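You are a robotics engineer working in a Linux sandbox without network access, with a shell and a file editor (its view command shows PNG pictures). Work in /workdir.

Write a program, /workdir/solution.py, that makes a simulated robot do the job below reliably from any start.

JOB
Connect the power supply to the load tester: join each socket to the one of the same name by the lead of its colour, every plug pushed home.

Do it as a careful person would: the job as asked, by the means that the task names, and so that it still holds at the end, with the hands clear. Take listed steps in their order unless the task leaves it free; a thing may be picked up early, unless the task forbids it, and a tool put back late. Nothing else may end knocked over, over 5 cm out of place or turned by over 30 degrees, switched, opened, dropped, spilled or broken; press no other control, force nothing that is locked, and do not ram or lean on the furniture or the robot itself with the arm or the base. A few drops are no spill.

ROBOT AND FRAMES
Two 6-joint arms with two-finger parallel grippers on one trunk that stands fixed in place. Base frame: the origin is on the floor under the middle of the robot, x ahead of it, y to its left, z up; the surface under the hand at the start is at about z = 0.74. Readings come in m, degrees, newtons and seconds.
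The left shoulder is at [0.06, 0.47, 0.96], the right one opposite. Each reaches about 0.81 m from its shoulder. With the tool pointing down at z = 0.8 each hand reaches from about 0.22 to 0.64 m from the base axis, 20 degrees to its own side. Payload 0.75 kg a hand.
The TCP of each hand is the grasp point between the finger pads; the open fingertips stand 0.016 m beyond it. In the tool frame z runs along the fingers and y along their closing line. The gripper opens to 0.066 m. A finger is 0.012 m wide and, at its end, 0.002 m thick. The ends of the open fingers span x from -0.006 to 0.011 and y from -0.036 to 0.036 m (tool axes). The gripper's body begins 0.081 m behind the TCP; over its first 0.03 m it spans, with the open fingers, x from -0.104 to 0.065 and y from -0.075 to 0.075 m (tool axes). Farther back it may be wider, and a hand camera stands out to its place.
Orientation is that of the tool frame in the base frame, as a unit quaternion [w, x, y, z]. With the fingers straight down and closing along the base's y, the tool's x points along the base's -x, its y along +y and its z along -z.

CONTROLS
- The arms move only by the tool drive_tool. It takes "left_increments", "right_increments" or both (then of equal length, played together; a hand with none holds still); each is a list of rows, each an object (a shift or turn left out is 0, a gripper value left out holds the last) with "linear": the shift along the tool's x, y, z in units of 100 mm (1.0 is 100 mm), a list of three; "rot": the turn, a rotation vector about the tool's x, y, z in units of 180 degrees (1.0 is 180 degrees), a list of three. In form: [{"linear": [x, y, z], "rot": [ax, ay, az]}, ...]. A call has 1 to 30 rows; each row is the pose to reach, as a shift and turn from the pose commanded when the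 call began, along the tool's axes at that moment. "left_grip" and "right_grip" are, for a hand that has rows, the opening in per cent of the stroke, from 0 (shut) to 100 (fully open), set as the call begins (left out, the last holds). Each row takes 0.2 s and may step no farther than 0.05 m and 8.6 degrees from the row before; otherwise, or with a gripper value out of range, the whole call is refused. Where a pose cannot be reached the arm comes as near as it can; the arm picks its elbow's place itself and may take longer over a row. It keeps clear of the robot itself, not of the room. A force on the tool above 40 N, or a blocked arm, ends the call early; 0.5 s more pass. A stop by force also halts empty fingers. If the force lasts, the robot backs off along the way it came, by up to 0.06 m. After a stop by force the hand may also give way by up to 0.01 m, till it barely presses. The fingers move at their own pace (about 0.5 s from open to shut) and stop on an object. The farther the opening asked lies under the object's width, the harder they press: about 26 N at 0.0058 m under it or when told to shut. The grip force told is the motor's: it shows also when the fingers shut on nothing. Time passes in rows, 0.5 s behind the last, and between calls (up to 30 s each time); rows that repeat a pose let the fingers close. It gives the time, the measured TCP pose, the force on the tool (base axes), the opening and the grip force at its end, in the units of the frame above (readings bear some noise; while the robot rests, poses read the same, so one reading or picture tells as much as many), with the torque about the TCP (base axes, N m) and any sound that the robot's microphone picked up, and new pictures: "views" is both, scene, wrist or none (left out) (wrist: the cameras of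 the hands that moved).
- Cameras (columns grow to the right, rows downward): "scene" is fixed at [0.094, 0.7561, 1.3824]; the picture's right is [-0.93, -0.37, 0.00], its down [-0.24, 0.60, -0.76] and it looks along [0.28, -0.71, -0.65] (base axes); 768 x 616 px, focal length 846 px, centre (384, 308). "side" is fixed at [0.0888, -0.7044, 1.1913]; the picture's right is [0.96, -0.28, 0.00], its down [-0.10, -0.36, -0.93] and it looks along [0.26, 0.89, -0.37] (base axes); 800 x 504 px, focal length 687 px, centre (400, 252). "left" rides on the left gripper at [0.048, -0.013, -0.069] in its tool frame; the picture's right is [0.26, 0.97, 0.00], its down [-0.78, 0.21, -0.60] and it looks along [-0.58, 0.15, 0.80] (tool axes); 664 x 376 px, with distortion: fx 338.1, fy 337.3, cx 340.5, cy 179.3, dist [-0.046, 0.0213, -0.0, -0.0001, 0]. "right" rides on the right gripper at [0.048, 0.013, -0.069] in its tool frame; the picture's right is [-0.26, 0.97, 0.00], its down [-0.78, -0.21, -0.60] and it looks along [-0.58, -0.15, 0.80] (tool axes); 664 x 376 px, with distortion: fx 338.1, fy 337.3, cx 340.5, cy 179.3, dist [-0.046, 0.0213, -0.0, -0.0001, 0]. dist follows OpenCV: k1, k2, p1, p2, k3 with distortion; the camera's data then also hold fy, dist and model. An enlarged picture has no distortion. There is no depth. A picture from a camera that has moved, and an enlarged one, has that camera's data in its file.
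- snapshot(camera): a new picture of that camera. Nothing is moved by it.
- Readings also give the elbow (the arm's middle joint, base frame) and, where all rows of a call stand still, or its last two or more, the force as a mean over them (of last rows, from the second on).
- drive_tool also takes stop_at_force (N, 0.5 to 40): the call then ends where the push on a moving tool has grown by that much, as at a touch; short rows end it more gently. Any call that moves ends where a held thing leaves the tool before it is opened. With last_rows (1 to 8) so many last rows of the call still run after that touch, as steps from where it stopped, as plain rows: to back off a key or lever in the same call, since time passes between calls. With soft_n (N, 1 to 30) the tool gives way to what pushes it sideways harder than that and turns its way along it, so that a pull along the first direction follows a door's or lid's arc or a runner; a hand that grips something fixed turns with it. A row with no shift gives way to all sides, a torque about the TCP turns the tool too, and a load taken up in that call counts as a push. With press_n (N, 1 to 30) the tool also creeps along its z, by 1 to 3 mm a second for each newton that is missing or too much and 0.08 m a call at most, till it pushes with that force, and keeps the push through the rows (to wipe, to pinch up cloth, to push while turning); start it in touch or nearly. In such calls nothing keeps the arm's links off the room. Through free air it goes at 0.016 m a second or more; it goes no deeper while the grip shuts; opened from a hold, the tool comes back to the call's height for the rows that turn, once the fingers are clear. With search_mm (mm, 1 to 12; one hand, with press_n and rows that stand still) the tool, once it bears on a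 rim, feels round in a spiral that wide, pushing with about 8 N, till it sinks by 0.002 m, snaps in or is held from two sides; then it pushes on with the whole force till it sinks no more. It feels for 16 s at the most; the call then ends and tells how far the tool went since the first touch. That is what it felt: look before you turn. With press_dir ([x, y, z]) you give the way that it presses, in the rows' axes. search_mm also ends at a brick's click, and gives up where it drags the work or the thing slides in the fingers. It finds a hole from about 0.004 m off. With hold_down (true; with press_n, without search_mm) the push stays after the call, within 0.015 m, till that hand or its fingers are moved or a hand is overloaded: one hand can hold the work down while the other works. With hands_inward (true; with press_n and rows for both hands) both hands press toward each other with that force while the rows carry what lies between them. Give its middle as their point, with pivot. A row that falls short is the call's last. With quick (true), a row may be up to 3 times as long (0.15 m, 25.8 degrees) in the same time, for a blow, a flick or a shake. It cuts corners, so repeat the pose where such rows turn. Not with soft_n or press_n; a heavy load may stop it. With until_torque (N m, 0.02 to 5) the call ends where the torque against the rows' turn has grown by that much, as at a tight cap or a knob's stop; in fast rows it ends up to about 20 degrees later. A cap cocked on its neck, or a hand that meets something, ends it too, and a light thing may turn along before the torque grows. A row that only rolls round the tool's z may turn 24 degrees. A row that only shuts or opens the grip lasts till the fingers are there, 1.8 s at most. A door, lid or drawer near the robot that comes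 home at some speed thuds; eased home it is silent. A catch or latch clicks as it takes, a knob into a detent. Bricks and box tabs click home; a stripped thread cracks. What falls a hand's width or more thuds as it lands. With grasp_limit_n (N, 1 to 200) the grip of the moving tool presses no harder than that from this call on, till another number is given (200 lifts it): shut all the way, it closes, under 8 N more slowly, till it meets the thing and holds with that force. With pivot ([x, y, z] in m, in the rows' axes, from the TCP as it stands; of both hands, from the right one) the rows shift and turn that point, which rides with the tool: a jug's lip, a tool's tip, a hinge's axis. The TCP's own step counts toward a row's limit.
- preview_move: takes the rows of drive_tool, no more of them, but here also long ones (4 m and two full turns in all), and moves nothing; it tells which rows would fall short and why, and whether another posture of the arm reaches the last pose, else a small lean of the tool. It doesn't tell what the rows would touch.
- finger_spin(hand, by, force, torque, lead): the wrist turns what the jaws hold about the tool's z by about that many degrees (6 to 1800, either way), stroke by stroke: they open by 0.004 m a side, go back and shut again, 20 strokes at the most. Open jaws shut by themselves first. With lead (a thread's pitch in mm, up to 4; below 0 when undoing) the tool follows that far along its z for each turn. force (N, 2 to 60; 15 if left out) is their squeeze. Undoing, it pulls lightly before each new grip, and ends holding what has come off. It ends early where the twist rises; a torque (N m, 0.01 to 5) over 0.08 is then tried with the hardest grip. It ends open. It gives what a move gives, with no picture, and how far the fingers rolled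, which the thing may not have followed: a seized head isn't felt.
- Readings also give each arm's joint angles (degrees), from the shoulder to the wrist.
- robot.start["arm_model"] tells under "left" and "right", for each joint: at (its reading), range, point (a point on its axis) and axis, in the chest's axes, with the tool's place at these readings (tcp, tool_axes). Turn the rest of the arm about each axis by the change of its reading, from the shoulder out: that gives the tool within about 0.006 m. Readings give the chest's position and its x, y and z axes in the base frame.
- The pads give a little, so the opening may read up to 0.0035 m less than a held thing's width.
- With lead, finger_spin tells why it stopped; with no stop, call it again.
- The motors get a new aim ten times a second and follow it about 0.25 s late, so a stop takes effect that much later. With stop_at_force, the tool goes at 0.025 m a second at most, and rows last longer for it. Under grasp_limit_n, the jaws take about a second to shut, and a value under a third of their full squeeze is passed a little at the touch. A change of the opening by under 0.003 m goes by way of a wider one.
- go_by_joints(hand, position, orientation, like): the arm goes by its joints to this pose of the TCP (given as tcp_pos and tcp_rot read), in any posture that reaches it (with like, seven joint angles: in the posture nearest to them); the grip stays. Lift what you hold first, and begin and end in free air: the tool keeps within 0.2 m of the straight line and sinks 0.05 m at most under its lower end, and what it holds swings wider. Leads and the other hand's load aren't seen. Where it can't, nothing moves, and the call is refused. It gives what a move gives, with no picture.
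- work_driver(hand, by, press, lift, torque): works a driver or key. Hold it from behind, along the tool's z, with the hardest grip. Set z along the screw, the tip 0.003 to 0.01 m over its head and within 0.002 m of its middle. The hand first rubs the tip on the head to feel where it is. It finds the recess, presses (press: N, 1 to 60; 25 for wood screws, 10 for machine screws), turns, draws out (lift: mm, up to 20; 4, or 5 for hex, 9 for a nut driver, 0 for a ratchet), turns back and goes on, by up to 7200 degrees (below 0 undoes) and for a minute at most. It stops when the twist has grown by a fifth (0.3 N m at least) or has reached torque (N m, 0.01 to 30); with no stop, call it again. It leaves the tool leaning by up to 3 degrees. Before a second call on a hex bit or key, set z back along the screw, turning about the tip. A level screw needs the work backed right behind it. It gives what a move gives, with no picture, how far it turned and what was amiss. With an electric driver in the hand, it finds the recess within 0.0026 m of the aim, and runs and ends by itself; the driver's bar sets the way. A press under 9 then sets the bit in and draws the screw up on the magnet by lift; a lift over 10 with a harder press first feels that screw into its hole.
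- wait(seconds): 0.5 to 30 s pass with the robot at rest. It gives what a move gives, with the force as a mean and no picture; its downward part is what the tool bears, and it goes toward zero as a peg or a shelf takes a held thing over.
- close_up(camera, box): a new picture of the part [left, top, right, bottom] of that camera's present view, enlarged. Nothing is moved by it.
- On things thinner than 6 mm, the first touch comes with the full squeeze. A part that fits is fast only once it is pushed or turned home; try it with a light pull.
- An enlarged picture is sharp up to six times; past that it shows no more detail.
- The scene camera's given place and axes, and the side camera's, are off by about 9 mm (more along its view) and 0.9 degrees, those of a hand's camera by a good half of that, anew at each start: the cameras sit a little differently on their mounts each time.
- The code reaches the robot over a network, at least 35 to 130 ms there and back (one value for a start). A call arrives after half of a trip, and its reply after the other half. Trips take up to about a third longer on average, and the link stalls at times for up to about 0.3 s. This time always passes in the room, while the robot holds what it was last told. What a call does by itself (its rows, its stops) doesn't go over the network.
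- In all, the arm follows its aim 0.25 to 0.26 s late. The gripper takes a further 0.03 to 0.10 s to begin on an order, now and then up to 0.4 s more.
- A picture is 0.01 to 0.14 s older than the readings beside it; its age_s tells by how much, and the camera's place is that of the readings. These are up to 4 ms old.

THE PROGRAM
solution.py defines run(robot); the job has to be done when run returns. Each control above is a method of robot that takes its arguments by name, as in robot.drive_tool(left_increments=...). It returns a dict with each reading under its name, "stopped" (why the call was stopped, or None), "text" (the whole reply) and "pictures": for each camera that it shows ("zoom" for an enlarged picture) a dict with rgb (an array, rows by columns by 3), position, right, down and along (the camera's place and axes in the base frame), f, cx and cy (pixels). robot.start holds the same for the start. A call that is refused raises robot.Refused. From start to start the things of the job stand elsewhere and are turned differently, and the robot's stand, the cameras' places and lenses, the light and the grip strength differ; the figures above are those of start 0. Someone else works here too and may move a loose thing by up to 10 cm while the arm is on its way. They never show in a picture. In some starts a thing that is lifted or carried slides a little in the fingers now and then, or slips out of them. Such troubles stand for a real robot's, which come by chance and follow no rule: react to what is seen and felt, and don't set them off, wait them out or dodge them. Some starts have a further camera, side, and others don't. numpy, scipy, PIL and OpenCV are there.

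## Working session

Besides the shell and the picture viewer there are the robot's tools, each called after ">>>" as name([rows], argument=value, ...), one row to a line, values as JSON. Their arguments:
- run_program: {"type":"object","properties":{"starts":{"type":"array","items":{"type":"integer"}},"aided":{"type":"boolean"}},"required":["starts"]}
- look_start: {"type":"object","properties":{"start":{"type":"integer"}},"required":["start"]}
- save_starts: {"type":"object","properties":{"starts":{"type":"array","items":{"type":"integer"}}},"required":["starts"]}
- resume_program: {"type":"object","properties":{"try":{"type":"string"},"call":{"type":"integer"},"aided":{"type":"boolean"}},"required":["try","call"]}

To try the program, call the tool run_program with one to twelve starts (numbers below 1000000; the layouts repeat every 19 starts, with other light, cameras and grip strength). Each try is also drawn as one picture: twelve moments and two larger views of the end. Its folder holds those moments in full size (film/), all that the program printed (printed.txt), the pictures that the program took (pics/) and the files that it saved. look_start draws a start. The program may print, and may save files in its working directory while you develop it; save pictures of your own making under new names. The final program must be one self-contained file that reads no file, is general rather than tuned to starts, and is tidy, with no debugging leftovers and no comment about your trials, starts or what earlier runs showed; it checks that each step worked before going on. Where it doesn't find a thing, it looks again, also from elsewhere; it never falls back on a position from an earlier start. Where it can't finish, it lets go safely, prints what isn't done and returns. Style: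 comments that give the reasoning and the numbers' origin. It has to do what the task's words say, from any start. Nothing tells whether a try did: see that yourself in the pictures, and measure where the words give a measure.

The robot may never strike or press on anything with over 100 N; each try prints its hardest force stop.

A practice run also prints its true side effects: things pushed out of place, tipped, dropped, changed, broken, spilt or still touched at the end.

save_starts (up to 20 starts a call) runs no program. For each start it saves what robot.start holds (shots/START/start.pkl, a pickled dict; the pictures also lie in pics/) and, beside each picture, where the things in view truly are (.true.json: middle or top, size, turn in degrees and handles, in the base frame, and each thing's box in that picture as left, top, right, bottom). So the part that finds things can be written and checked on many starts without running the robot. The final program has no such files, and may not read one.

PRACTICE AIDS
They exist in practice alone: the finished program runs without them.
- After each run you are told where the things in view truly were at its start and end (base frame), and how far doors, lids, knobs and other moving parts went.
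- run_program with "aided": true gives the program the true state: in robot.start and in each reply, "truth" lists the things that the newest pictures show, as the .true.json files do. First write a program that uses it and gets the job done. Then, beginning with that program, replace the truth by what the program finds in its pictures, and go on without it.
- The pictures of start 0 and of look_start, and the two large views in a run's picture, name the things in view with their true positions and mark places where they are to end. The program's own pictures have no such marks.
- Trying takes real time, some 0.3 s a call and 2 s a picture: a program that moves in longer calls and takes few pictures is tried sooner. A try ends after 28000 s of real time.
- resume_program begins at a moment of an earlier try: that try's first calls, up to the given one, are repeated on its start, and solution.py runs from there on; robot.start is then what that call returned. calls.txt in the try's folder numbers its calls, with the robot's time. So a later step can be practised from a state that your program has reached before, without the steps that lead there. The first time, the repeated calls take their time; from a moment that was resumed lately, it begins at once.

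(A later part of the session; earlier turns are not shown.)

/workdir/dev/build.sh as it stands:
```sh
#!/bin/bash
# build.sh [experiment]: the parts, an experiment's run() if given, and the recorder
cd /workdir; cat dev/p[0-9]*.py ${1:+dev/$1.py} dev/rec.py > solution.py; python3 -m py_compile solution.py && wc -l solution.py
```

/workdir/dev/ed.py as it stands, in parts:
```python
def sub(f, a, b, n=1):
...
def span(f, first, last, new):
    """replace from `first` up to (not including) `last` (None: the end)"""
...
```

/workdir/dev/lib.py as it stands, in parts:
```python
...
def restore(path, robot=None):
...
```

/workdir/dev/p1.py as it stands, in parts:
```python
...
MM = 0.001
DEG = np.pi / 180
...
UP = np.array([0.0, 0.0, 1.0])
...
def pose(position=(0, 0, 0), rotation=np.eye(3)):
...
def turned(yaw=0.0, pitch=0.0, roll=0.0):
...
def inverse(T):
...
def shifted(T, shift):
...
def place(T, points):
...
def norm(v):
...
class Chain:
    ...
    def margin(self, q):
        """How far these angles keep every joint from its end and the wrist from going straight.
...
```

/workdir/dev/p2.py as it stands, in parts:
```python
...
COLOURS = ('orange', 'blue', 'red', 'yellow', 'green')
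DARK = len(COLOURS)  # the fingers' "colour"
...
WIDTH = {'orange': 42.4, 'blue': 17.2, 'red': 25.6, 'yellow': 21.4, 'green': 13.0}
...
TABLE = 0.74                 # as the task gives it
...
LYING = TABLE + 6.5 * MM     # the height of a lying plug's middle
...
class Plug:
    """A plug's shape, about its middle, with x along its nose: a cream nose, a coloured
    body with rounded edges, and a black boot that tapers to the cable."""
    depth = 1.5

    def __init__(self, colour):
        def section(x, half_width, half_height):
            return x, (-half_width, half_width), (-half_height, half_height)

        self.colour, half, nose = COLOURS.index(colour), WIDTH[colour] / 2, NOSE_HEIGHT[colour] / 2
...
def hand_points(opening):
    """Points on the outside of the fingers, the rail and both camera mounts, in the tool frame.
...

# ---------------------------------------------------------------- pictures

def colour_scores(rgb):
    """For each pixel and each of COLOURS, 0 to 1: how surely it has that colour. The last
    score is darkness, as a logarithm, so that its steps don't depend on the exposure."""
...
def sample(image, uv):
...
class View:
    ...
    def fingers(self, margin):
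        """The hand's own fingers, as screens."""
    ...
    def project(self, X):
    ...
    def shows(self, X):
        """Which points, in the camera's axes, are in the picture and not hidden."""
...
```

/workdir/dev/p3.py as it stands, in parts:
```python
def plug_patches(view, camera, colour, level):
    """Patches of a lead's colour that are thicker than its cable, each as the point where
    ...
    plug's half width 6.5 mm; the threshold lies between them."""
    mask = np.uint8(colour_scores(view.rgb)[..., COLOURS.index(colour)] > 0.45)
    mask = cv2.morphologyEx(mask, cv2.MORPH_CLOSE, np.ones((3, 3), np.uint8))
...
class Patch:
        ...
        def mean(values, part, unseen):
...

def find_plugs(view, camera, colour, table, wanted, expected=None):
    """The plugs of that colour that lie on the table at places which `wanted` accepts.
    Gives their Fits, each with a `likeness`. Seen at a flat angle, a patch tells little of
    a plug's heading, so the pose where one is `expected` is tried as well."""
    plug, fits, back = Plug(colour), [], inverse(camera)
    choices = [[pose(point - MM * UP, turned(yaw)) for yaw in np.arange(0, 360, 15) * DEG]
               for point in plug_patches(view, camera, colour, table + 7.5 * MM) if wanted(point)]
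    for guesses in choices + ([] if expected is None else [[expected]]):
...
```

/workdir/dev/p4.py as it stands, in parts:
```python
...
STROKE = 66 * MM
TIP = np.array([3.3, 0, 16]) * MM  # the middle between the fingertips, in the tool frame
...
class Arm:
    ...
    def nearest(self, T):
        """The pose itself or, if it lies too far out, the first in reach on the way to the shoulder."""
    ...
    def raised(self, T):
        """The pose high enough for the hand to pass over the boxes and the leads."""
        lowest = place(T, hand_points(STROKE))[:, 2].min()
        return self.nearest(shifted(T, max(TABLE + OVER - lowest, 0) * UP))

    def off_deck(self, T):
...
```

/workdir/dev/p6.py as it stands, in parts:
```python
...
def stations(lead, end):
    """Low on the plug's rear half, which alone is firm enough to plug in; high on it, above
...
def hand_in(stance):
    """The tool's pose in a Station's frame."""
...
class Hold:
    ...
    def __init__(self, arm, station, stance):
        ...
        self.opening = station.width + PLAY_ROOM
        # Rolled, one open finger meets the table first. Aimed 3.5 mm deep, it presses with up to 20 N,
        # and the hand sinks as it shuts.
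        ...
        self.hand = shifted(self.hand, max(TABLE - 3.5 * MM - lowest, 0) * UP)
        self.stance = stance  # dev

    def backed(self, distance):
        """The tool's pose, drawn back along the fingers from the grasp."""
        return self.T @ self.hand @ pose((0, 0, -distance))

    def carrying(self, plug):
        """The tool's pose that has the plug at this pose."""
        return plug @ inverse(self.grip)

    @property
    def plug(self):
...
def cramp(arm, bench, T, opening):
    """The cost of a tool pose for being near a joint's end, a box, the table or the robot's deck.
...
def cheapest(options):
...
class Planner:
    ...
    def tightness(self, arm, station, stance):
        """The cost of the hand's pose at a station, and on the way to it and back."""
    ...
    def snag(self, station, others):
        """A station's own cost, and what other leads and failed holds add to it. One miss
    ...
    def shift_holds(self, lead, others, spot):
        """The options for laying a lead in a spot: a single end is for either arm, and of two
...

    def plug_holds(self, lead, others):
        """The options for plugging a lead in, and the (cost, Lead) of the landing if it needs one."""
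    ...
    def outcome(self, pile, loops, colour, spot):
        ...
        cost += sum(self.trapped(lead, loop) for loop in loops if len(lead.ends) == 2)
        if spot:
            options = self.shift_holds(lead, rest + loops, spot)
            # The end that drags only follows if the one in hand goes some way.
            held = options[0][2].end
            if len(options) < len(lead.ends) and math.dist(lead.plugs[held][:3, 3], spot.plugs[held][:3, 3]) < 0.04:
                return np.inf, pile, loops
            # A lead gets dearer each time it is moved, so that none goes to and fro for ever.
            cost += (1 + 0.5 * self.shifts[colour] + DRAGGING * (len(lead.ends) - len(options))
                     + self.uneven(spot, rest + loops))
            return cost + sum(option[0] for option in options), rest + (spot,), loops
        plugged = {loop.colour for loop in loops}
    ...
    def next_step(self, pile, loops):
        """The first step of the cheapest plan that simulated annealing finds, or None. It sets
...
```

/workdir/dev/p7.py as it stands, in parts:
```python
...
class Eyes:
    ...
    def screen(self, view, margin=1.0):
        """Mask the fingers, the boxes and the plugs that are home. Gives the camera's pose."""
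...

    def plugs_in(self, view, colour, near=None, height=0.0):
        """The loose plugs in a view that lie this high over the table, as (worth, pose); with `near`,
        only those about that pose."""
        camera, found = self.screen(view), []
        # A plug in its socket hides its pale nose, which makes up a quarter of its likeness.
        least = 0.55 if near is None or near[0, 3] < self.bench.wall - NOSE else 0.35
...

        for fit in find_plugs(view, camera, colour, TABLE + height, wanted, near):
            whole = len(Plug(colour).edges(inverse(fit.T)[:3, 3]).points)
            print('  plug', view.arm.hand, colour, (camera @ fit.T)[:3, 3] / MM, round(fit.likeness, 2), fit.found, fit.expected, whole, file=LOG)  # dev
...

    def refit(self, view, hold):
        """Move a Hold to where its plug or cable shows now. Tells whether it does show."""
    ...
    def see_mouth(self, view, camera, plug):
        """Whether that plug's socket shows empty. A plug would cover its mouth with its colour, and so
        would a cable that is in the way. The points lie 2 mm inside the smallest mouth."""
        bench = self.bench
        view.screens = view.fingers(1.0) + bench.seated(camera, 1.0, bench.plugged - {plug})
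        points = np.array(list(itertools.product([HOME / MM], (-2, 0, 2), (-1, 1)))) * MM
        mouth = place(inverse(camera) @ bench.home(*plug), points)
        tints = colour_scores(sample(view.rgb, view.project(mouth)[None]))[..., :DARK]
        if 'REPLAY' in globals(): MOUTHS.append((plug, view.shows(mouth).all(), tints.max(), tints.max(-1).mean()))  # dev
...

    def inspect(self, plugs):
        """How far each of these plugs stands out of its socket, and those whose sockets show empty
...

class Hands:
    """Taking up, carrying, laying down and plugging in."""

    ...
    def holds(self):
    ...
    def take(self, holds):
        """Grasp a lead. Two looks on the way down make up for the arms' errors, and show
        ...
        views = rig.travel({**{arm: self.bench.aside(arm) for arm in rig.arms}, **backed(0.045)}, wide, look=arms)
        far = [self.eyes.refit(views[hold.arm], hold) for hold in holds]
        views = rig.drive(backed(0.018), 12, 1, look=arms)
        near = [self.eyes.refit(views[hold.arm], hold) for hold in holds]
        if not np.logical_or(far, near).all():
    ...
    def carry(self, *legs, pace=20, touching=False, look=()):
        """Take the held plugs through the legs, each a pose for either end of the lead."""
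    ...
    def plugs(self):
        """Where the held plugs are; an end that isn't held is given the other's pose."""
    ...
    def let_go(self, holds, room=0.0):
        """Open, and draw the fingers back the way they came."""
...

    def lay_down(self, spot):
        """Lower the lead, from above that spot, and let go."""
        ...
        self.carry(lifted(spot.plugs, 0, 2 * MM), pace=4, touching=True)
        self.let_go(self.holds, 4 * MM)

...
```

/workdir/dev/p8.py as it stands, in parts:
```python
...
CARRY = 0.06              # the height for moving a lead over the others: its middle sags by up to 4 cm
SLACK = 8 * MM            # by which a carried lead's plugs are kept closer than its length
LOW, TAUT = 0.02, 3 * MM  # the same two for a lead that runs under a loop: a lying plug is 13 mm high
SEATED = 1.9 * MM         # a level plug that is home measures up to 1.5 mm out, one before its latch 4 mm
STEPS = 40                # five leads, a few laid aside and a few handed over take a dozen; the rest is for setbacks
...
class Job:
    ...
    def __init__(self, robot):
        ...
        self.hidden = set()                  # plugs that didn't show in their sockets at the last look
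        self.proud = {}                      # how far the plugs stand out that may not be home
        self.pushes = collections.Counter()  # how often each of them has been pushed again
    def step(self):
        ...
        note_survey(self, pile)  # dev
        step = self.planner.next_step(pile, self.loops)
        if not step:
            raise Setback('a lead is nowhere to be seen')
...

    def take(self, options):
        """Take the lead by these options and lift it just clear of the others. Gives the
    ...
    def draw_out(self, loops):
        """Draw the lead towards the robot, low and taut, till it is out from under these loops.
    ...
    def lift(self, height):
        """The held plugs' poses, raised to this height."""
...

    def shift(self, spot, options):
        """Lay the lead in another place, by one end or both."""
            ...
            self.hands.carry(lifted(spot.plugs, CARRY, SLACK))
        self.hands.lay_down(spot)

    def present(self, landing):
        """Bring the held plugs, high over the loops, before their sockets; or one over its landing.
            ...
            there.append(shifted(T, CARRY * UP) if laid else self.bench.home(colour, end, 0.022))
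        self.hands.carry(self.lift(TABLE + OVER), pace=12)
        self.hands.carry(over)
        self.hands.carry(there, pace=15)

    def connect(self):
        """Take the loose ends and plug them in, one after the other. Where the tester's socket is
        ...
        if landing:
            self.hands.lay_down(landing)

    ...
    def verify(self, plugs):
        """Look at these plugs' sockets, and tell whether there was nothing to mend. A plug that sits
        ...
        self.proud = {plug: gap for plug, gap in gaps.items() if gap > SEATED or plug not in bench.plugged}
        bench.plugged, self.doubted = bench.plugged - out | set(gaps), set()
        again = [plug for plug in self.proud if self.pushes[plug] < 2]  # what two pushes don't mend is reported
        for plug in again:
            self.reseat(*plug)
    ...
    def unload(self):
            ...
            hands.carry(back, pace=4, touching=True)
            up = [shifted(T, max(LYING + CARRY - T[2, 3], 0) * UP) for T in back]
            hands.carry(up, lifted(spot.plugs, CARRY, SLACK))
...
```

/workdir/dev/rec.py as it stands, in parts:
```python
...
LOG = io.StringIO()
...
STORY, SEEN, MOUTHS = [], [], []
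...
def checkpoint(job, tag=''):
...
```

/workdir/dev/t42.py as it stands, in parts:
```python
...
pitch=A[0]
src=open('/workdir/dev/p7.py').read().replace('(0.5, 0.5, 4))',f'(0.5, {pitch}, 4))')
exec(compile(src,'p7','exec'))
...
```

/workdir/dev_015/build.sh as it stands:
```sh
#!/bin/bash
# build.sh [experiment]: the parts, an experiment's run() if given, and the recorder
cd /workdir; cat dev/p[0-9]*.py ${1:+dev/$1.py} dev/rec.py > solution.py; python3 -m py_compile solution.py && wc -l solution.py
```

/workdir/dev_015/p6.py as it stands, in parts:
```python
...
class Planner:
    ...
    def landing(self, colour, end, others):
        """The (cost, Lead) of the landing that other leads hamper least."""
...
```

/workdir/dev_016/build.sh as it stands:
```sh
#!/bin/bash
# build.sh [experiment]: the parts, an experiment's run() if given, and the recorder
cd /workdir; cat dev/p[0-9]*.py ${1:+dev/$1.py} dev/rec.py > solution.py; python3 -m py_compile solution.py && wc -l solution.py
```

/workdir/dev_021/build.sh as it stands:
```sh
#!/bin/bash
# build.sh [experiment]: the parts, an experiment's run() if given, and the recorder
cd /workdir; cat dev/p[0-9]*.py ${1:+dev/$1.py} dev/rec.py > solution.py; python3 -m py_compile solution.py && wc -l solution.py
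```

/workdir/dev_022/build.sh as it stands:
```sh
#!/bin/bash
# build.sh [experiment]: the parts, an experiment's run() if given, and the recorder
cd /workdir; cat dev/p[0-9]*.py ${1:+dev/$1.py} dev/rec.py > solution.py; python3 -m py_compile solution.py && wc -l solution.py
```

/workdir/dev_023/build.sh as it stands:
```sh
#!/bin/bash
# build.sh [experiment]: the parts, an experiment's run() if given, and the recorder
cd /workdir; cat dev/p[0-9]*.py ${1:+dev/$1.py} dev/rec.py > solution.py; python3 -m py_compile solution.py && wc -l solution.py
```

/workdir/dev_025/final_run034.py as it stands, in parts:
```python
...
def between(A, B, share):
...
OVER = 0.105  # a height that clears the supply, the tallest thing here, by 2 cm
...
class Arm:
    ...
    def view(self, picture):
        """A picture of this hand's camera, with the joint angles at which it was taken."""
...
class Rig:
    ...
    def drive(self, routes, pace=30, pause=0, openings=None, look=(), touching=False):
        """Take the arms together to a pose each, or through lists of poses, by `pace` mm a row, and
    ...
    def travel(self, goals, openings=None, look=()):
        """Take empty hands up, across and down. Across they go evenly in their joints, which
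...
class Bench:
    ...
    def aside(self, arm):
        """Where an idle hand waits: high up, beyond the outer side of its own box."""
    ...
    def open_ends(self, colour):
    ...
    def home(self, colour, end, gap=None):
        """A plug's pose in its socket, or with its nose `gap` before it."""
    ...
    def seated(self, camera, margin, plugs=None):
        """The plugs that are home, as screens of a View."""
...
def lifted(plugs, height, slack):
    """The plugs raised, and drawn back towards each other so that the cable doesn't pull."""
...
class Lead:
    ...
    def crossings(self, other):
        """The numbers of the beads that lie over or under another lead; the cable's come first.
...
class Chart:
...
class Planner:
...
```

View /workdir/v/a.jpg

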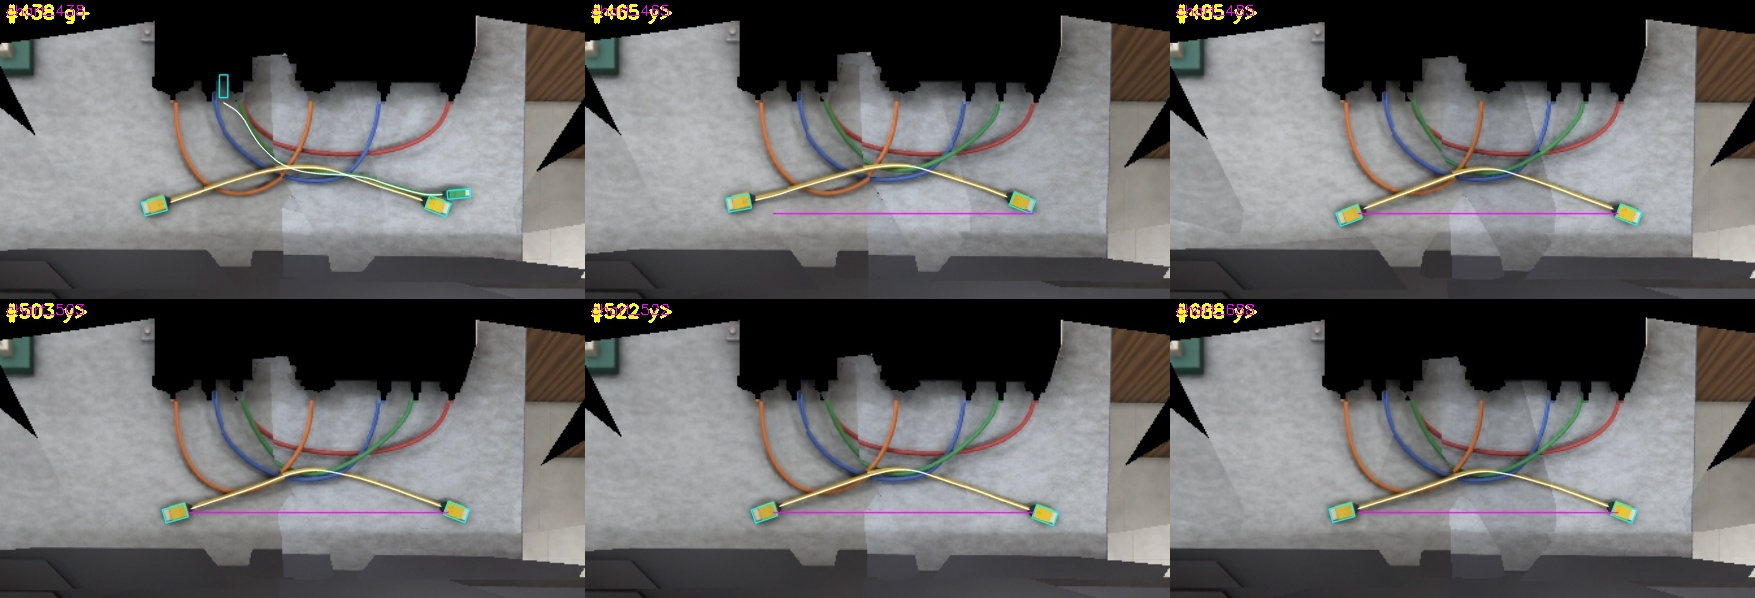

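```bash
cd /workdir; cat > /tmp/e.py <<'E'
import sys; sys.path.insert(0,'dev')
from ed import sub, span
# --- a plug on edge
sub('dev/p2.py', '''    body with rounded edges, and a black boot that tapers to the cable."""
    depth = 1.5

    def __init__(self, colour):
        def section(x, half_width, half_height):
            return x, (-half_width, half_width), (-half_height, half_height)
''', '''    body with rounded edges, and a black boot that tapers to the cable. It lies flat, or stands
    on edge, on its narrow side."""
    depth = 1.5

    def __init__(self, colour, on_edge=False):
        def section(x, half_width, half_height):
            y, z = (half_height, half_width) if on_edge else (half_width, half_height)
            return x, (-y, y), (-z, z)
''')
sub('dev/p3.py', "colour_scores(view.rgb)[..., COLOURS.index(colour)] > 0.45", "colour_scores(view.rgb)[..., colour] > 0.45")
sub('dev/p3.py', '''def find_plugs(view, camera, colour, table, wanted, expected=None):
    """The plugs of that colour that lie''', '''def find_plugs(view, camera, plug, table, wanted, expected=None):
    """The plugs like this Plug that lie''')
sub('dev/p3.py', "    plug, fits, back = Plug(colour), [], inverse(camera)\n", "    fits, back = [], inverse(camera)\n")
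sub('dev/p3.py', "plug_patches(view, camera, colour, table + 7.5 * MM)", "plug_patches(view, camera, plug.colour, table + 7.5 * MM)")
sub('dev/p7.py', "    def plugs_in(self, view, colour, near=None, height=0.0):", "    def plugs_in(self, view, colour, near=None, height=0.0, on_edge=False):")
sub('dev/p7.py', "        camera, found = self.screen(view), []\n", """        camera, plug, found = self.screen(view), Plug(colour, on_edge), []
        taller = on_edge * (TABLE + WIDTH[colour] / 2 * MM - LYING)
""")
sub('dev/p7.py', '''find_plugs(view, camera, colour, TABLE + height, wanted, near):
            whole = len(Plug(colour).edges''', '''find_plugs(view, camera, plug, TABLE + height + taller, wanted, near):
            whole = len(plug.edges''')
sub('dev/p7.py', '''    def refit(self, view, hold):''', '''    def on_edge(self, view, hold):
        """Whether the plug that is about to be grasped looks rather as if it stood on edge. None does
        whose other end is plugged in, and for a square one it makes no difference."""
        if not hold.station.on_plug or len(self.bench.open_ends(hold.colour)) < 2 or WIDTH[hold.colour] < 14:
            return False
        flat, edge = (max((worth for worth, _ in self.plugs_in(view, hold.colour, hold.T, on_edge=way)), default=0)
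                      for way in (False, True))
        print('EDGE', hold.colour, hold.end, round(float(flat), 2), round(float(edge), 2), file=LOG)  # dev
        return edge > flat + 0.1

    def refit(self, view, hold):''')
sub('dev/p7.py', '''        far = [self.eyes.refit(views[hold.arm], hold) for hold in holds]
        views = rig.drive(backed(0.018), 12, 1, look=arms)
''', '''        suspects = [hold for hold in holds if self.eyes.on_edge(views[hold.arm], hold)]
        far = [hold not in suspects and self.eyes.refit(views[hold.arm], hold) for hold in holds]
        views = rig.drive(backed(0.018), 12, 1, look=arms)
        for hold in holds: hold in suspects or self.eyes.on_edge(views[hold.arm], hold)  # dev
        if any(self.eyes.on_edge(views[hold.arm], hold) for hold in suspects):
            raise OnEdge(f'the {holds[0].colour} plugs stand on edge')
''')
sub('dev/p7.py', '''class Hands:
''', '''class OnEdge(Setback):
    """A lead has rolled over, so that its plugs stand on their narrow sides."""


class Hands:
''')
span('dev/p7.py', '    def lay_down(self, spot):', '        self.let_go(self.holds, 4 * MM)', '''    def lay_down(self, plugs):
        """Lower the lead from above, till its plugs have these poses, and let go."""
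        self.carry(lifted(plugs, 0.012, 4 * MM), pace=12, touching=True)
        self.carry(lifted(plugs, 0, 2 * MM), pace=4, touching=True)
''')
sub('dev/p8.py', "self.hands.lay_down(landing)", "self.hands.lay_down(landing.plugs)")
sub('dev/p8.py', "hands.lay_down(spot)", "hands.lay_down(spot.plugs)", 2)
sub('dev/p6.py', '''    def plug_holds(self, lead, others):''', '''    def rolling_hold(self, lead, others):
        """The cheapest option on a cable, with the stance that the hand can roll over to from there.
        A plug on edge topples beyond 37 degrees at the most. The stiff cable takes the other one along."""
        options = []
        for (end, arm), side, reverse in itertools.product(enumerate(self.arms), (1, -1), (0, 180)):
            both = [(6, side * roll, reverse) for roll in (-15, 40)]
            for station in stations(lead, end):
                if not station.on_plug:
                    cost = self.snag(station, others) + sum(self.tightness(arm, station, stance) for stance in both)
                    options.append((cost, arm, station, *both))
        return cheapest(options)

    def plug_holds(self, lead, others):''')
span('dev/p8.py', '''        if spot:
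            self.shift(spot, [option]''', '''    def take(self, options):''', '''        try:
            if spot:
                self.shift(spot, [option] if untwisting else self.planner.shift_holds(self.lead, self.others, spot))
            elif not barred or self.verify(barred):
                self.connect()
        except OnEdge:
            self.roll_over()
        return False

''')
sub('dev/p8.py', '''    def present(self, landing):''', '''    def roll_over(self):
        """Roll the lead by its cable till its plugs fall flat. It is let go 8 mm up, which
        leaves room for the plug's lower corner and for the lower finger to open."""
        *option, stance = self.planner.rolling_hold(self.lead, self.others)
        STORY.append(f'ROLL{stance}')  # dev
        self.take([option])
        hold, = self.hands.holds
        self.hands.lay_down([shifted(hold.T @ hand_in(stance) @ hold.grip, 8 * MM * UP)] * 2)

    def present(self, landing):''')
# --- no look may send the fingers into the table
span('dev/p6.py', '''        # Rolled, one open finger meets the table first.''', '''    def carrying(self, plug):''', '''        self.stance = stance  # dev

    def backed(self, distance):
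        """The tool's pose, drawn back along the fingers from the grasp. Rolled, one open finger meets
        the table first. Aimed 3.5 mm deep, it presses with up to 20 N, and the hand sinks as it shuts."""
        T = self.T @ self.hand
        lowest = place(T, hand_points(round(self.opening, 3)))[:, 2].min()
        return shifted(T, max(TABLE - 3.5 * MM - lowest, 0) * UP) @ pose((0, 0, -distance))

''')
# --- an empty socket is dark
span('dev/p7.py', '''        """Whether that plug's socket shows empty.''', '''        bench = self.bench
        view.screens = view.fingers(1.0) + bench.seated(camera, 1.0, bench.plugged - {plug})
        points''', '''        """Whether that plug's socket shows empty. A plug would cover its mouth with its colour, and so
        would a cable that is in the way. A loose plug's nose has no colour either, but is twice as
        light as a mouth, which stays under 80 of 255. The points lie 2 mm inside the smallest mouth."""
''')
span('dev/p7.py', '''        tints = colour_scores(sample(view.rgb, view.project(mouth)[None]))''', '''    def inspect(self, plugs):''', '''        rgb = sample(view.rgb, view.project(mouth)[None])
        return view.shows(mouth).all() and colour_scores(rgb)[..., :DARK].max() < 0.3 and rgb.max(-1).mean() < 100

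''')
sub('dev/p8.py', '''        step = self.planner.next_step(pile, self.loops)
''', '''        # An end that seems to lie within a plug's length of its socket may be sitting in it, and must not be pulled.
        close = {(lead.colour, end) for lead in pile for end in lead.ends
                 if norm((lead.plugs[end] - bench.home(lead.colour, end))[:2, 3]) < 0.04}
        if close & self.ousted:
            self.verify(close & self.ousted)
            if close & bench.plugged:
                return False
        step = self.planner.next_step(pile, self.loops)
''')
sub('dev/p8.py', '''        self.proud = {}  ''', '''        self.ousted = set()                  # plugs that were home, and have been taken to be out since
        self.topmost = None                  # the colour that was last carried over the loops, and so lies on them
        self.proud = {}  ''')
sub('dev/p8.py', '''        bench.plugged, self.doubted = bench.plugged - out | set(gaps), set()
''', '''        bench.plugged, self.doubted = bench.plugged - out | set(gaps), set()
        self.ousted |= out
''')
# --- a lead whose other end has fallen on the loops
sub('dev/p8.py', '''SEATED = 1.9 * MM ''', '''HANG = 0.3                # held by one end, a lead droops by less than this, and its other end comes 12 cm nearer
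SEATED = 1.9 * MM ''')
sub('dev/p8.py', '''        self.hands.carry(self.lift(TABLE + OVER), pace=12)
''', '''        self.hands.carry(self.lift(TABLE + OVER), pace=12)
        self.topmost = colour
''')
span('dev/p8.py', '''    def shift(self, spot, options):''', '''    def roll_over(self):''', '''    def trailing(self, spot):
        """Whether the lead is held by one end only, while the other may have fallen on the loops."""
        return self.loops and self.topmost == self.lead.colour and len(self.hands.holds) < len(spot.ends)

    def hoist(self, spot):
        """Lift the lead till its free end hangs clear of the loops, and let it down along a lane.
        Fingers that went in among the loops for that end might take one of those along."""
        hold, = self.hands.holds
        self.rig.travel({arm: self.bench.aside(arm) for arm in self.arms if arm is not hold.arm})
        # With the nose tipped down the cable sets out upwards, which saves height.
        ways = ([T @ pose(rotation=turned(0, dip * DEG)) for T in lifted(spot.plugs, height, 2 * 0.12)]
                for height in np.arange(HANG, CARRY, -0.03) for dip in (30, 15, 0))
        high = next((plugs for plugs in ways if hold.arm.margin(hold.carrying(plugs[hold.end])) > 3 * DEG), None)
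        print('HOIST', high and (high[hold.end][:3, 3] / MM, high[hold.end][2, 0]), file=LOG)  # dev
        STORY.append('HOIST')  # dev
        if high:
            self.hands.carry(self.lift(TABLE + OVER), high, pace=15)
        self.hands.carry(lifted(spot.plugs, CARRY, SLACK), pace=15)

    def shift(self, spot, options):
        """Lay the lead in another place, by one end or both."""
        self.planner.shifts[self.lead.colour] += 1
        loops = self.take(options)
        if self.trailing(spot):
            self.hoist(spot)
        elif any(len(spot.crossings(loop)) for loop in loops):
            self.hands.carry(lifted(spot.plugs, LOW, TAUT), pace=10)
        else:
            if loops:
                self.draw_out(loops)
            self.hands.carry(self.lift(LYING + CARRY), pace=12)
            self.hands.carry(lifted(spot.plugs, CARRY, SLACK))
        self.hands.lay_down(spot.plugs)

''')
span('dev/p8.py', '''            up = [shifted(T, max(LYING + CARRY - T[2, 3], 0) * UP) for T in back]''', '''        hands.lay_down(spot.plugs)''', '''            if self.trailing(spot):
                self.hoist(spot)
            else:
                up = [shifted(T, max(LYING + CARRY - T[2, 3], 0) * UP) for T in back]
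                hands.carry(up, lifted(spot.plugs, CARRY, SLACK))
''')
E
python3 /tmp/e.py && bash dev/build.sh; sed -n 36,54p runs/034_start4020/calls.txt | tr '\n' ';'; sed -n 50,56p dev/p1.py; sed -n 103,106p dev/p1.py
```

```text
2500 solution.py
36 112.0 s drive_tool;37 114.0 s drive_tool;38 131.7 s drive_tool;39 132.9 s drive_tool;40 134.1 s drive_tool;41 135.1 s drive_tool;42 136.1 s drive_tool;43 137.7 s drive_tool;44 139.1 s drive_tool;45 140.6 s drive_tool;46 142.2 s drive_tool;47 144.0 s drive_tool;48 145.8 s drive_tool;49 147.4 s drive_tool;50 148.8 s drive_tool;51 150.2 s drive_tool;52 151.4 s drive_tool;53 157.2 s drive_tool;54 159.0 s drive_tool;

def turned(yaw=0.0, pitch=0.0, roll=0.0):
    return turn((0, 0, yaw)) @ turn((0, pitch, 0)) @ turn((roll, 0, 0))


def inverse(T):
def tool_axes(lean):
    """Fingers closing along y and pointing down, leaning their tips towards +x."""
    return turned(pitch=-lean) @ np.diag([-1.0, 1.0, -1.0])
```

```bash
cd /workdir; cat > dev/e23.py <<'E'

def run(robot):
    job = Job(robot)
    job.eyes.calibrate()
    job.planner = P = Planner(job.arms, job.bench)
    checkpoint(job)
    for k, colour in enumerate(['blue'] * 6 + ['yellow'] * 3):
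        try:
            pile = job.eyes.survey()
            job.lead = lead = next(l for l in pile if l.colour == colour)
            job.others = tuple(l for l in pile if l is not lead)
            STORY.append(f'{colour[0]}@{len(robot.calls) - 1}')
            P.misses = []
            try:
                job.take([P.firm_hold(lead, e, job.others) for e in (0, 1)])
                STORY.append('flat' + str([round(h.arm.opening / MM, 1) for h in job.hands.holds]))
                job.hands.lay_down(lead.plugs)
                if k in (5, 8): continue
                *option, stance = P.rolling_hold(lead, job.others)
                s = np.sign(stance[1])
                option[3] = (6, -s * 28, stance[2])
                job.take([option])
                hold, = job.hands.holds
                job.hands.lay_down([shifted(hold.T @ hand_in((6, s * 44, stance[2])) @ hold.grip, 8 * MM * UP)] * 2)
            except OnEdge:
                job.roll_over()
        except TROUBLES as t:
            print(t if isinstance(t, Setback) else traceback.format_exc()); job.recover()
    print(*STORY)
E
bash dev/build.sh e23
```

```text
2529 solution.py
```

>>> resume_program(try="034_start4020", call=52)

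```text
start 4020: the program ran to its end; ended at 151 s after 0 calls; force stops 0; side effects: none; picture: runs/037_start4020/film.png
truly, at the start (base frame, m): orange test lead middle [0.292, 0.134, 0.744]; orange block plug middle [0.311, 0.354, 0.746], turned -3.0 degrees; orange block plug middle [0.286, -0.086, 0.746], turned -174.0 degrees; blue test lead middle [0.33, 0.064, 0.744]; blue block plug middle [0.291, 0.28, 0.747], turned 16.0 degrees; blue block plug middle [0.331, -0.155, 0.746], turned 175.0 degrees; red test lead middle [0.388, -0.003, 0.744]; red block plug middle [0.438, 0.21, 0.75], turned -20.0 degrees; red block plug middle [0.388, -0.221, 0.746], turned -170.0 degrees; yellow test lead middle [0.435, 0.11, 0.744]; yellow block plug middle [0.459, 0.33, 0.746], turned -4.0 degrees; yellow block plug middle [0.414, -0.11, 0.746], turned 176.0 degrees; green test lead middle [0.401, 0.032, 0.748]; green block plug middle [0.256, 0.197, 0.747], turned 47.0 degrees; green block plug middle [0.508, -0.158, 0.746], turned -159.0 degrees
truly, at the end (base frame, m): orange test lead middle [0.292, 0.134, 0.744]; orange block plug middle [0.311, 0.354, 0.746], turned -3.0 degrees; orange block plug middle [0.286, -0.086, 0.746], turned -175.0 degrees; blue test lead middle [0.25, 0.049, 0.745]; blue block plug middle [0.252, 0.269, 0.749], turned -91.0 degrees; blue block plug middle [0.254, -0.172, 0.749], turned -86.0 degrees; red test lead middle [0.391, -0.004, 0.744]; red block plug middle [0.438, 0.21, 0.75], turned -20.0 degrees; red block plug middle [0.388, -0.223, 0.746], turned -174.0 degrees; yellow test lead middle [0.435, 0.11, 0.744]; yellow block plug middle [0.459, 0.33, 0.746], turned -4.0 degrees; yellow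 block plug middle [0.414, -0.11, 0.746], turned 176.0 degrees; green test lead middle [0.365, 0.048, 0.744]; green block plug middle [0.362, 0.268, 0.746], turned 2.0 degrees; green block plug middle [0.356, -0.173, 0.746], turned 176.0 degrees; one key cap middle [0.55, 0.488, 0.754], turned -90.0 degrees
 Traceback (most recent call last):
  File "solution.py", line 2522, in run
    _run(rec)
    ~~~~^^^^^
  File "solution.py", line 2393, in run
    job = Job(robot)
  File "solution.py", line 2111, in __init__
    self.rig = Rig(robot)
               ~~~^^^^^^^
  File "solution.py", line 790, in __init__
    self.arms = [Arm(hand, robot.start) for hand in HANDS]
                 ~~~^^^^^^^^^^^^^^^^^^^
  File "solution.py", line 657, in __init__
    self.cast = colour_cast(start['pictures'][hand]['rgb'])
                            ~~~~~~~~~~~~~~~~~^^^^^^
KeyError: 'left'
```

>>> resume_program(try="034_start4020", call=53)

```text
start 4020: the program ran to its end; ended at 492 s after 126 calls; force stops 0; side effects: none; picture: runs/038_start4020/film.png
truly, at the start (base frame, m): orange test lead middle [0.292, 0.134, 0.744]; orange block plug middle [0.311, 0.354, 0.746], turned -3.0 degrees; orange block plug middle [0.286, -0.086, 0.746], turned -174.0 degrees; blue test lead middle [0.33, 0.064, 0.744]; blue block plug middle [0.291, 0.28, 0.747], turned 16.0 degrees; blue block plug middle [0.331, -0.155, 0.746], turned 175.0 degrees; red test lead middle [0.388, -0.003, 0.744]; red block plug middle [0.438, 0.21, 0.75], turned -20.0 degrees; red block plug middle [0.388, -0.221, 0.746], turned -170.0 degrees; yellow test lead middle [0.435, 0.11, 0.744]; yellow block plug middle [0.459, 0.33, 0.746], turned -4.0 degrees; yellow block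 plug middle [0.414, -0.11, 0.746], turned 176.0 degrees; green test lead middle [0.401, 0.032, 0.748]; green block plug middle [0.256, 0.197, 0.747], turned 47.0 degrees; green block plug middle [0.508, -0.158, 0.746], turned -159.0 degrees
truly, at the end (base frame, m): orange test lead middle [0.292, 0.134, 0.744]; orange block plug middle [0.311, 0.354, 0.746], turned -3.0 degrees; orange block plug middle [0.286, -0.086, 0.746], turned -175.0 degrees; blue test lead middle [0.25, 0.049, 0.745]; blue block plug middle [0.252, 0.269, 0.749], turned -91.0 degrees; blue block plug middle [0.254, -0.172, 0.749], turned -86.0 degrees; red test lead middle [0.391, -0.003, 0.744]; red block plug middle [0.432, 0.213, 0.746], turned -16.0 degrees; red block plug middle [0.388, -0.223, 0.746], turned -174.0 degrees; yellow test lead middle [0.441, 0.112, 0.744]; yellow block plug middle [0.461, 0.332, 0.746], turned -2.0 degrees; yellow block plug middle [0.413, -0.107, 0.746], turned 173.0 degrees; green test lead middle [0.365, 0.048, 0.744]; green block plug middle [0.362, 0.268, 0.746], turned 2.0 degrees; green block plug middle [0.356, -0.173, 0.746], turned 176.0 degrees; one key cap middle [0.55, 0.488, 0.754], turned -90.0 degrees
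there is no way to take hold of the blue lead
there is no way to take hold of the blue lead
there is no way to take hold of the blue lead
there is no way to take hold of the blue lead
there is no way to take hold of the blue lead
there is no way to take hold of the blue lead
the right hand has no proper hold on the yellow lead
the right hand has no proper hold on the yellow lead
b@21 ROLL(6, 40, 180) b@27 ROLL(6, 40, 180) b@33 ROLL(6, 40, 180) b@39 ROLL(6, 40, 180) b@45 ROLL(6, 40, 180) b@51 ROLL(6, 40, 180) y@57 flat[20.3, 21.0] y@86 flat[20.2, 20.5] y@113 flat[20.4, 20.6]
```

```bash
cd /workdir; grep -E "^(EDGE|TAKE|shut|down)" runs/038_start4020/log.txt | cut -c1-150 | (head -12; echo ...; tail -36); cat > dev/t51.py <<'E'
import sys; sys.path.insert(0,'dev')
G={'__name__':'sol','REPLAY':True}
exec(open('solution.py').read(),G); globals().update({k:v for k,v in G.items() if not k.startswith('__')})
import glob
job=restore(glob.glob('runs/038_start4020/cp_*.pkl')[0],None)
P=job.planner
for x in (0.25,0.27,0.3,0.36,0.42,0.46):
  lead=Lead('blue',straight(x,0.05))
  for end,arm in enumerate(job.arms):
    st=stations(lead,end)[3]
    print(x,end,[(r,round(float(P.tightness(arm,st,(6,r,0))),1)) for r in (-50,-45,-40,-30,-24,-15,-8,0,8,15,24,30,40,45,50)])
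E
python3 dev/t51.py; sed -n 144,175p dev/p2.py
```

```text
TAKE left 0.07 plug [2. 0. 2.] (24, 6, 0) right 0.07 plug [2. 0. 2.] (24, -6, 0)
EDGE blue 0 1.2 1.68
EDGE blue 1 0.0 1.66
EDGE blue 0 1.13 1.71
TAKE left 10.14 cable [36.   0.   6.5] (6, -15, 180)
TAKE left 0.07 plug [2. 0. 2.] (24, 6, 0) right 0.00 plug [2. 0. 2.] (24, 0, 0)
EDGE blue 0 1.26 1.65
EDGE blue 1 0.0 1.68
EDGE blue 0 1.21 1.65
TAKE left 10.14 cable [36.   0.   6.5] (6, -15, 180)
TAKE left 0.07 plug [2. 0. 2.] (24, 6, 0) right 0.07 plug [2. 0. 2.] (24, -6, 0)
EDGE blue 0 1.25 1.64
...
0.25 0 [(-50, 10.0), (-45, 10.0), (-40, 10.0), (-30, 10.0), (-24, 10.0), (-15, 10.0), (-8, 10.0), (0, 10.0), (8, 0.0), (15, 0.0), (24, 0.0), (30, 0.0), (40, 0.0), (45, 0.0), (50, 0.1)]
0.25 1 [(-50, 0.2), (-45, 0.0), (-40, 0.0), (-30, 0.0), (-24, 0.0), (-15, 0.0), (-8, 0.0), (0, 10.0), (8, 10.0), (15, 10.0), (24, 10.0), (30, 10.0), (40, 10.0), (45, 10.0), (50, 10.0)]
0.27 0 [(-50, 10.0), (-45, 10.0), (-40, 10.0), (-30, 10.0), (-24, 10.0), (-15, 10.0), (-8, 0.8), (0, 0.0), (8, 0.0), (15, 0.0), (24, 0.0), (30, 0.0), (40, 0.0), (45, 0.0), (50, 0.1)]
0.27 1 [(-50, 0.4), (-45, 0.1), (-40, 0.0), (-30, 0.0), (-24, 0.0), (-15, 0.0), (-8, 0.0), (0, 0.0), (8, 0.4), (15, 10.0), (24, 10.0), (30, 10.0), (40, 10.0), (45, 10.0), (50, 10.0)]
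0.3 0 [(-50, 10.0), (-45, 10.0), (-40, 10.0), (-30, 10.0), (-24, 10.2), (-15, 10.0), (-8, 0.0), (0, 0.0), (8, 0.0), (15, 0.0), (24, 0.0), (30, 0.0), (40, 0.0), (45, 0.0), (50, 0.1)]
0.3 1 [(-50, 10.4), (-45, 0.4), (-40, 0.1), (-30, 0.0), (-24, 0.0), (-15, 0.0), (-8, 0.0), (0, 0.0), (8, 0.0), (15, 0.4), (24, 10.0), (30, 10.6), (40, 10.0), (45, 10.0), (50, 10.0)]
0.36 0 [(-50, 0.1), (-45, 0.0), (-40, 0.0), (-30, 0.0), (-24, 10.0), (-15, 0.1), (-8, 0.0), (0, 0.0), (8, 0.0), (15, 0.0), (24, 0.0), (30, 0.0), (40, 0.0), (45, 0.3), (50, 1.4)]
0.36 1 [(-50, 10.0), (-45, 10.0), (-40, 10.0), (-30, 0.2), (-24, 0.0), (-15, 0.0), (-8, 0.0), (0, 0.0), (8, 0.0), (15, 0.0), (24, 10.0), (30, 10.0), (40, 0.0), (45, 0.0), (50, 0.1)]
0.42 0 [(-50, 0.1), (-45, 0.0), (-40, 0.0), (-30, 10.2), (-24, 10.0), (-15, 0.0), (-8, 0.0), (0, 0.0), (8, 0.0), (15, 0.1), (24, 10.0), (30, 10.0), (40, 10.0), (45, 10.0), (50, 10.0)]
0.42 1 [(-50, 10.0), (-45, 10.0), (-40, 10.0), (-30, 10.0), (-24, 10.0), (-15, 0.0), (-8, 0.0), (0, 0.0), (8, 0.0), (15, 0.0), (24, 0.3), (30, 10.0), (40, 0.1), (45, 0.0), (50, 0.1)]
0.46 0 [(-50, 0.1), (-45, 0.0), (-40, 0.0), (-30, 10.0), (-24, 0.3), (-15, 0.0), (-8, 0.0), (0, 10.0), (8, 10.0), (15, 10.0), (24, 10.0), (30, 10.0), (40, 10.0), (45, 10.0), (50, 10.0)]
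0.46 1 [(-50, 10.0), (-45, 10.0), (-40, 10.0), (-30, 10.0), (-24, 10.0), (-15, 10.0), (-8, 0.2), (0, 0.0), (8, 0.0), (15, 0.0), (24, 0.0), (30, 10.0), (40, 0.6), (45, 0.0), (50, 0.1)]


class Fingers:
    """The two fingers at some opening, in the tool frame."""
    depth = 1.5

    def __init__(self, opening, length=30):
        def section(up, side):
            # In mm, from the fingers' outlines in the hands' pictures: a tip lies 16 beyond the TCP
            # and is 9.7 wide and 2.6 thick, and each of its four faces slopes from there.
            inner = opening / MM / 2 + 0.05
            return (16.0 - up, (-1.5 - 0.358 * up, 8.2 + 0.207 * up),
                    (side * (inner + 0.098 * up), side * (inner + 2.6 + 0.416 * up)))

        self.top = (16.0 - length) * MM
        self.solids = [Solid(2, section(0, side), section(length, side)) for side in (-1, 1)]

    def edges(self, eye):
        rows = np.concatenate([tinted(solid.outline(eye, 1.0, 0.5), DARK, 24 * k)
                               for k, solid in enumerate(self.solids)])
        return Edges(rows[rows[:, 2] > self.top + 1e-5])


@functools.lru_cache(None)
def hand_points(opening):
    """Points on the outside of the fingers, the rail and both camera mounts, in the tool frame.
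    The body's extent is the one that the task gives."""
    fingers = Fingers(opening, 65).solids
    points = [(1 - k) * solid.corners[:4] + k * solid.corners[4:] for solid in fingers for k in np.linspace(0, 1, 7)]
    rail = itertools.product((-22, 22), np.linspace(-75, 75, 16), (-72, -95))
    front = itertools.product(np.linspace(-104, -30, 5), (-22, 22), [-81])
    rear = itertools.product((40, 65), (-25, 25), (-57, -81))
```

```bash
cd /workdir; grep -E "^(EDGE|TAKE|shut|down|refit)" runs/038_start4020/log.txt | cut -c1-150 | tail -32; python3 - <<'E'
import glob,re,collections
R=collections.defaultdict(list)
for f in glob.glob('/workdir/runs/03[23]_*/log.txt'):
    cur={}
    for l in open(f):
        if l.startswith('TAKE'):
            cur={m[0]:(int(m[1]),abs(int(m[2]))) for m in re.findall(r'(left|right) [\d.]+ cable \[[^]]*\] \((-?\d+), (-?\d+)',l)}
        if l.startswith('shut'):
            w=l.split()
            if w[1] in cur: R[cur[w[1]][::-1]].append(float(w[2]))
for k in sorted(R): print(k,R[k])
E
```

```text
shut right 0.0 [ -6.4  -3.  -14.   -1.4  -0.7   0.8]
TAKE left 0.01 plug [2. 0. 2.] (18, 0, 0) right 0.46 plug [2. 0. 2.] (18, 0, 0)
EDGE yellow 0 1.78 0.0
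EDGE yellow 1 1.73 0.0
refit left 2 [ 0.1  0.8  0.  -0.  -0.5 -2.6]
refit right 2 [ 0.6 -0.7 -1.6 -0.  -0.5 -2.7]
EDGE yellow 0 1.8 0.0
EDGE yellow 1 1.76 0.0
refit left 2 [-0.6 -0.1  0.1  0.   0.2 -0.1]
refit right 2 [ 0.1 -0.2 -0.4 -0.7 -0.4 -0.8]
down left [ 0.   0.  -0.3 -0.1  0.1 -0.2] [464.4 332.3 744.9] [ 0.6 -0.4  1.2]
down right [ 0.2  0.   0.5  0.1 -0.3 -0.1] [ 420.7 -104.1  742. ] [-3.7 -3.4  0.9]
shut left 20.2 [-0.4 -0.2  0.2 -0.1  0.1 -0.2]
shut right 20.5 [ 0.6 -0.5 -0.8  0.   0.2  0.1]
TAKE right 0.23 cable [36.   0.   6.5] (6, np.int64(28), 180)
refit cable right 21 6.525675 [-0.  -2.7  0.   0.   0.   1.4]
refit cable right 20 6.4084167 [ 0.  -0.8  0.   0.   0.  -1.3]
down right [  6.3   2.5 -14.1   1.5  -1.3  -0.6] [424.3 -77.  754.5] [ 3.4  1.3 17.4]
shut right 0.0 [ -6.8  -4.6 -13.3  -1.6  -1.4   0.3]
TAKE left 0.01 plug [2. 0. 2.] (18, 0, 0) right 0.46 plug [2. 0. 2.] (18, 6, 0)
EDGE yellow 0 1.81 0.0
EDGE yellow 1 1.76 0.0
refit left 2 [-0.7  1.1  0.1 -0.1 -0.3 -2.8]
refit right 2 [ 0.2 -0.1 -0.9  0.6 -0.2  1.9]
EDGE yellow 0 1.81 0.0
EDGE yellow 1 1.79 0.0
refit left 2 [-0.3 -0.1  0.1 -0.1  0.  -0.1]
refit right 2 [-0.4 -0.3 -0.6 -0.2 -0.3 -0.1]
down left [ 0.5 -0.3 -0.4 -0.1 -0.  -0.1] [466.3 332.  744.9] [ 0.1 -0.1  1.7]
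down right [ 0.2 -0.3 -0.6  0.1  0.1  0.2] [ 419.  -101.9  743.4] [-0.3  0.1  0.8]
shut left 20.4 [-0.   0.2 -0.1  0.1  0.1 -0.1]
shut right 20.7 [ 0.4  0.4 -0.3 -6.  -0.2  0.2]
(0, -12) [5.3, 4.6]
(0, 6) [4.9, 4.6, 4.7, 4.0, 4.4, 4.9, 4.0, 4.5, 4.4, 4.5, 4.6, 4.5, 5.1, 4.9, 4.8, 4.5, 4.4, 4.7, 5.0, 4.2, 25.0, 4.0, 4.0]
(12, -12) [5.2]
(12, 6) [5.1, 5.1, 4.8, 4.4, 5.0, 4.5, 4.7, 5.1, 4.5, 4.9, 5.0, 4.9, 4.8, 4.8, 0.0]
(18, -12) [4.4, 5.1]
(18, 6) [4.9, 4.8, 4.8, 4.8, 4.9, 4.8, 4.9, 5.4, 4.9, 5.1, 4.9, 5.1, 5.2, 5.0, 5.0, 5.0, 5.1, 4.9, 4.6, 4.9, 5.5, 4.8]
(24, -12) [3.6, 5.1, 4.7, 5.6]
(24, 6) [4.9, 5.4, 5.0, 4.4, 5.1, 4.9, 5.2, 5.4, 4.5, 4.8, 5.3, 5.2, 4.9, 5.3, 5.4, 5.4]
(35, 6) [4.9]
```

```bash
cd /workdir; cat > /tmp/e.py <<'E'
import sys; sys.path.insert(0,'dev')
from ed import sub, span
sub('dev/p2.py', '''

# ---------------------------------------------------------------- pictures
''', '''

def kept_above(T, level, opening):
    """A tool pose, raised if need be so that no part of the hand is below that level."""
    lowest = place(T, hand_points(round(opening, 3)))[:, 2].min()
    return shifted(T, max(level - lowest, 0) * UP)


# ---------------------------------------------------------------- pictures
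''')
sub('dev/p4.py', '''        lowest = place(T, hand_points(STROKE))[:, 2].min()
        return self.nearest(shifted(T, max(TABLE + OVER - lowest, 0) * UP))
''', '''        return self.nearest(kept_above(T, TABLE + OVER, STROKE))
''')
span('dev/p6.py', '''        T = self.T @ self.hand
        lowest =''', '''    def carrying(self, plug):''', '''        return kept_above(self.T @ self.hand, TABLE - 3.5 * MM, self.opening) @ pose((0, 0, -distance))

''')
span('dev/p6.py', '''    def rolling_hold(self, lead, others):''', '''    def plug_holds(self, lead, others):''', '''    def rolling_hold(self, lead, others):
        """The cheapest option for rolling a lead by its cable, and the tool's pose at the end of that.
        A plug on edge topples beyond 37 degrees at the most; the stiff cable takes the other one along."""
        options = []
        for (end, arm), first, side, reverse in itertools.product(enumerate(self.arms), (-24, -12, 0, 12), (1, -1), (0, 180)):
            rolls = [(6, side * (first + by), reverse) for by in np.linspace(0, 52, 5)]
            for station in (station for station in stations(lead, end) if not station.on_plug):
                # The hand keeps above the other cables, with room for its fingers to open.
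                way = [kept_above(station.T @ hand_in(stance), TABLE + 8 * MM, 0.02) for stance in rolls[1:]]
                cost = self.snag(station, others) + self.tightness(arm, station, rolls[0]) + 0.01 * abs(first + 12)
                options.append((cost + sum(cramp(arm, self.bench, T, 0.02) for T in way), arm, station, rolls[0], way[-1]))
        *option, last = cheapest(options)
        return option, last

''')
span('dev/p8.py', '''        """Roll the lead by its cable till its plugs fall flat.''', '''    def present(self, landing):''', '''        """Roll the lead by its cable till its plugs fall flat."""
        option, last = self.planner.rolling_hold(self.lead, self.others)
        STORY.append(f'ROLL{option[3][1]:.0f}')  # dev
        self.take([option])
        self.hands.lay_down([last @ self.hands.holds[0].grip] * 2)

''')
span('dev/e23.py', '''                *option, stance = P.rolling_hold''', '''            except OnEdge:''', '''                option, last = P.rolling_hold(lead, job.others)
                job.take([option])
                hold, = job.hands.holds
                first = hold.backed(0)
                far = pose(hold.T[:3, 3], between(first, last, 1.3)[:3, :3]) @ pose(-TIP)
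                job.hands.lay_down([kept_above(far, TABLE + 2 * MM, 0.02) @ hold.grip] * 2)
''')
sub('dev/e23.py', "job.hands.lay_down(lead.plugs)\n", """lead = job.lead = Lead(colour, straight((0.325, 0.33, 0.32, 0.325)[k // 2 % 4], 0.03 + 0.01 * k))
                job.hands.carry(job.lift(LYING + CARRY), lifted(lead.plugs, CARRY, SLACK))
                job.hands.lay_down(lead.plugs)
""")
sub('dev/e23.py', "['blue'] * 6 + ['yellow'] * 3", "['blue'] * 8")
sub('dev/e23.py', "k in (5, 8)", "k == 7")
E
python3 /tmp/e.py && bash dev/build.sh e23
```

```text
2534 solution.py
```

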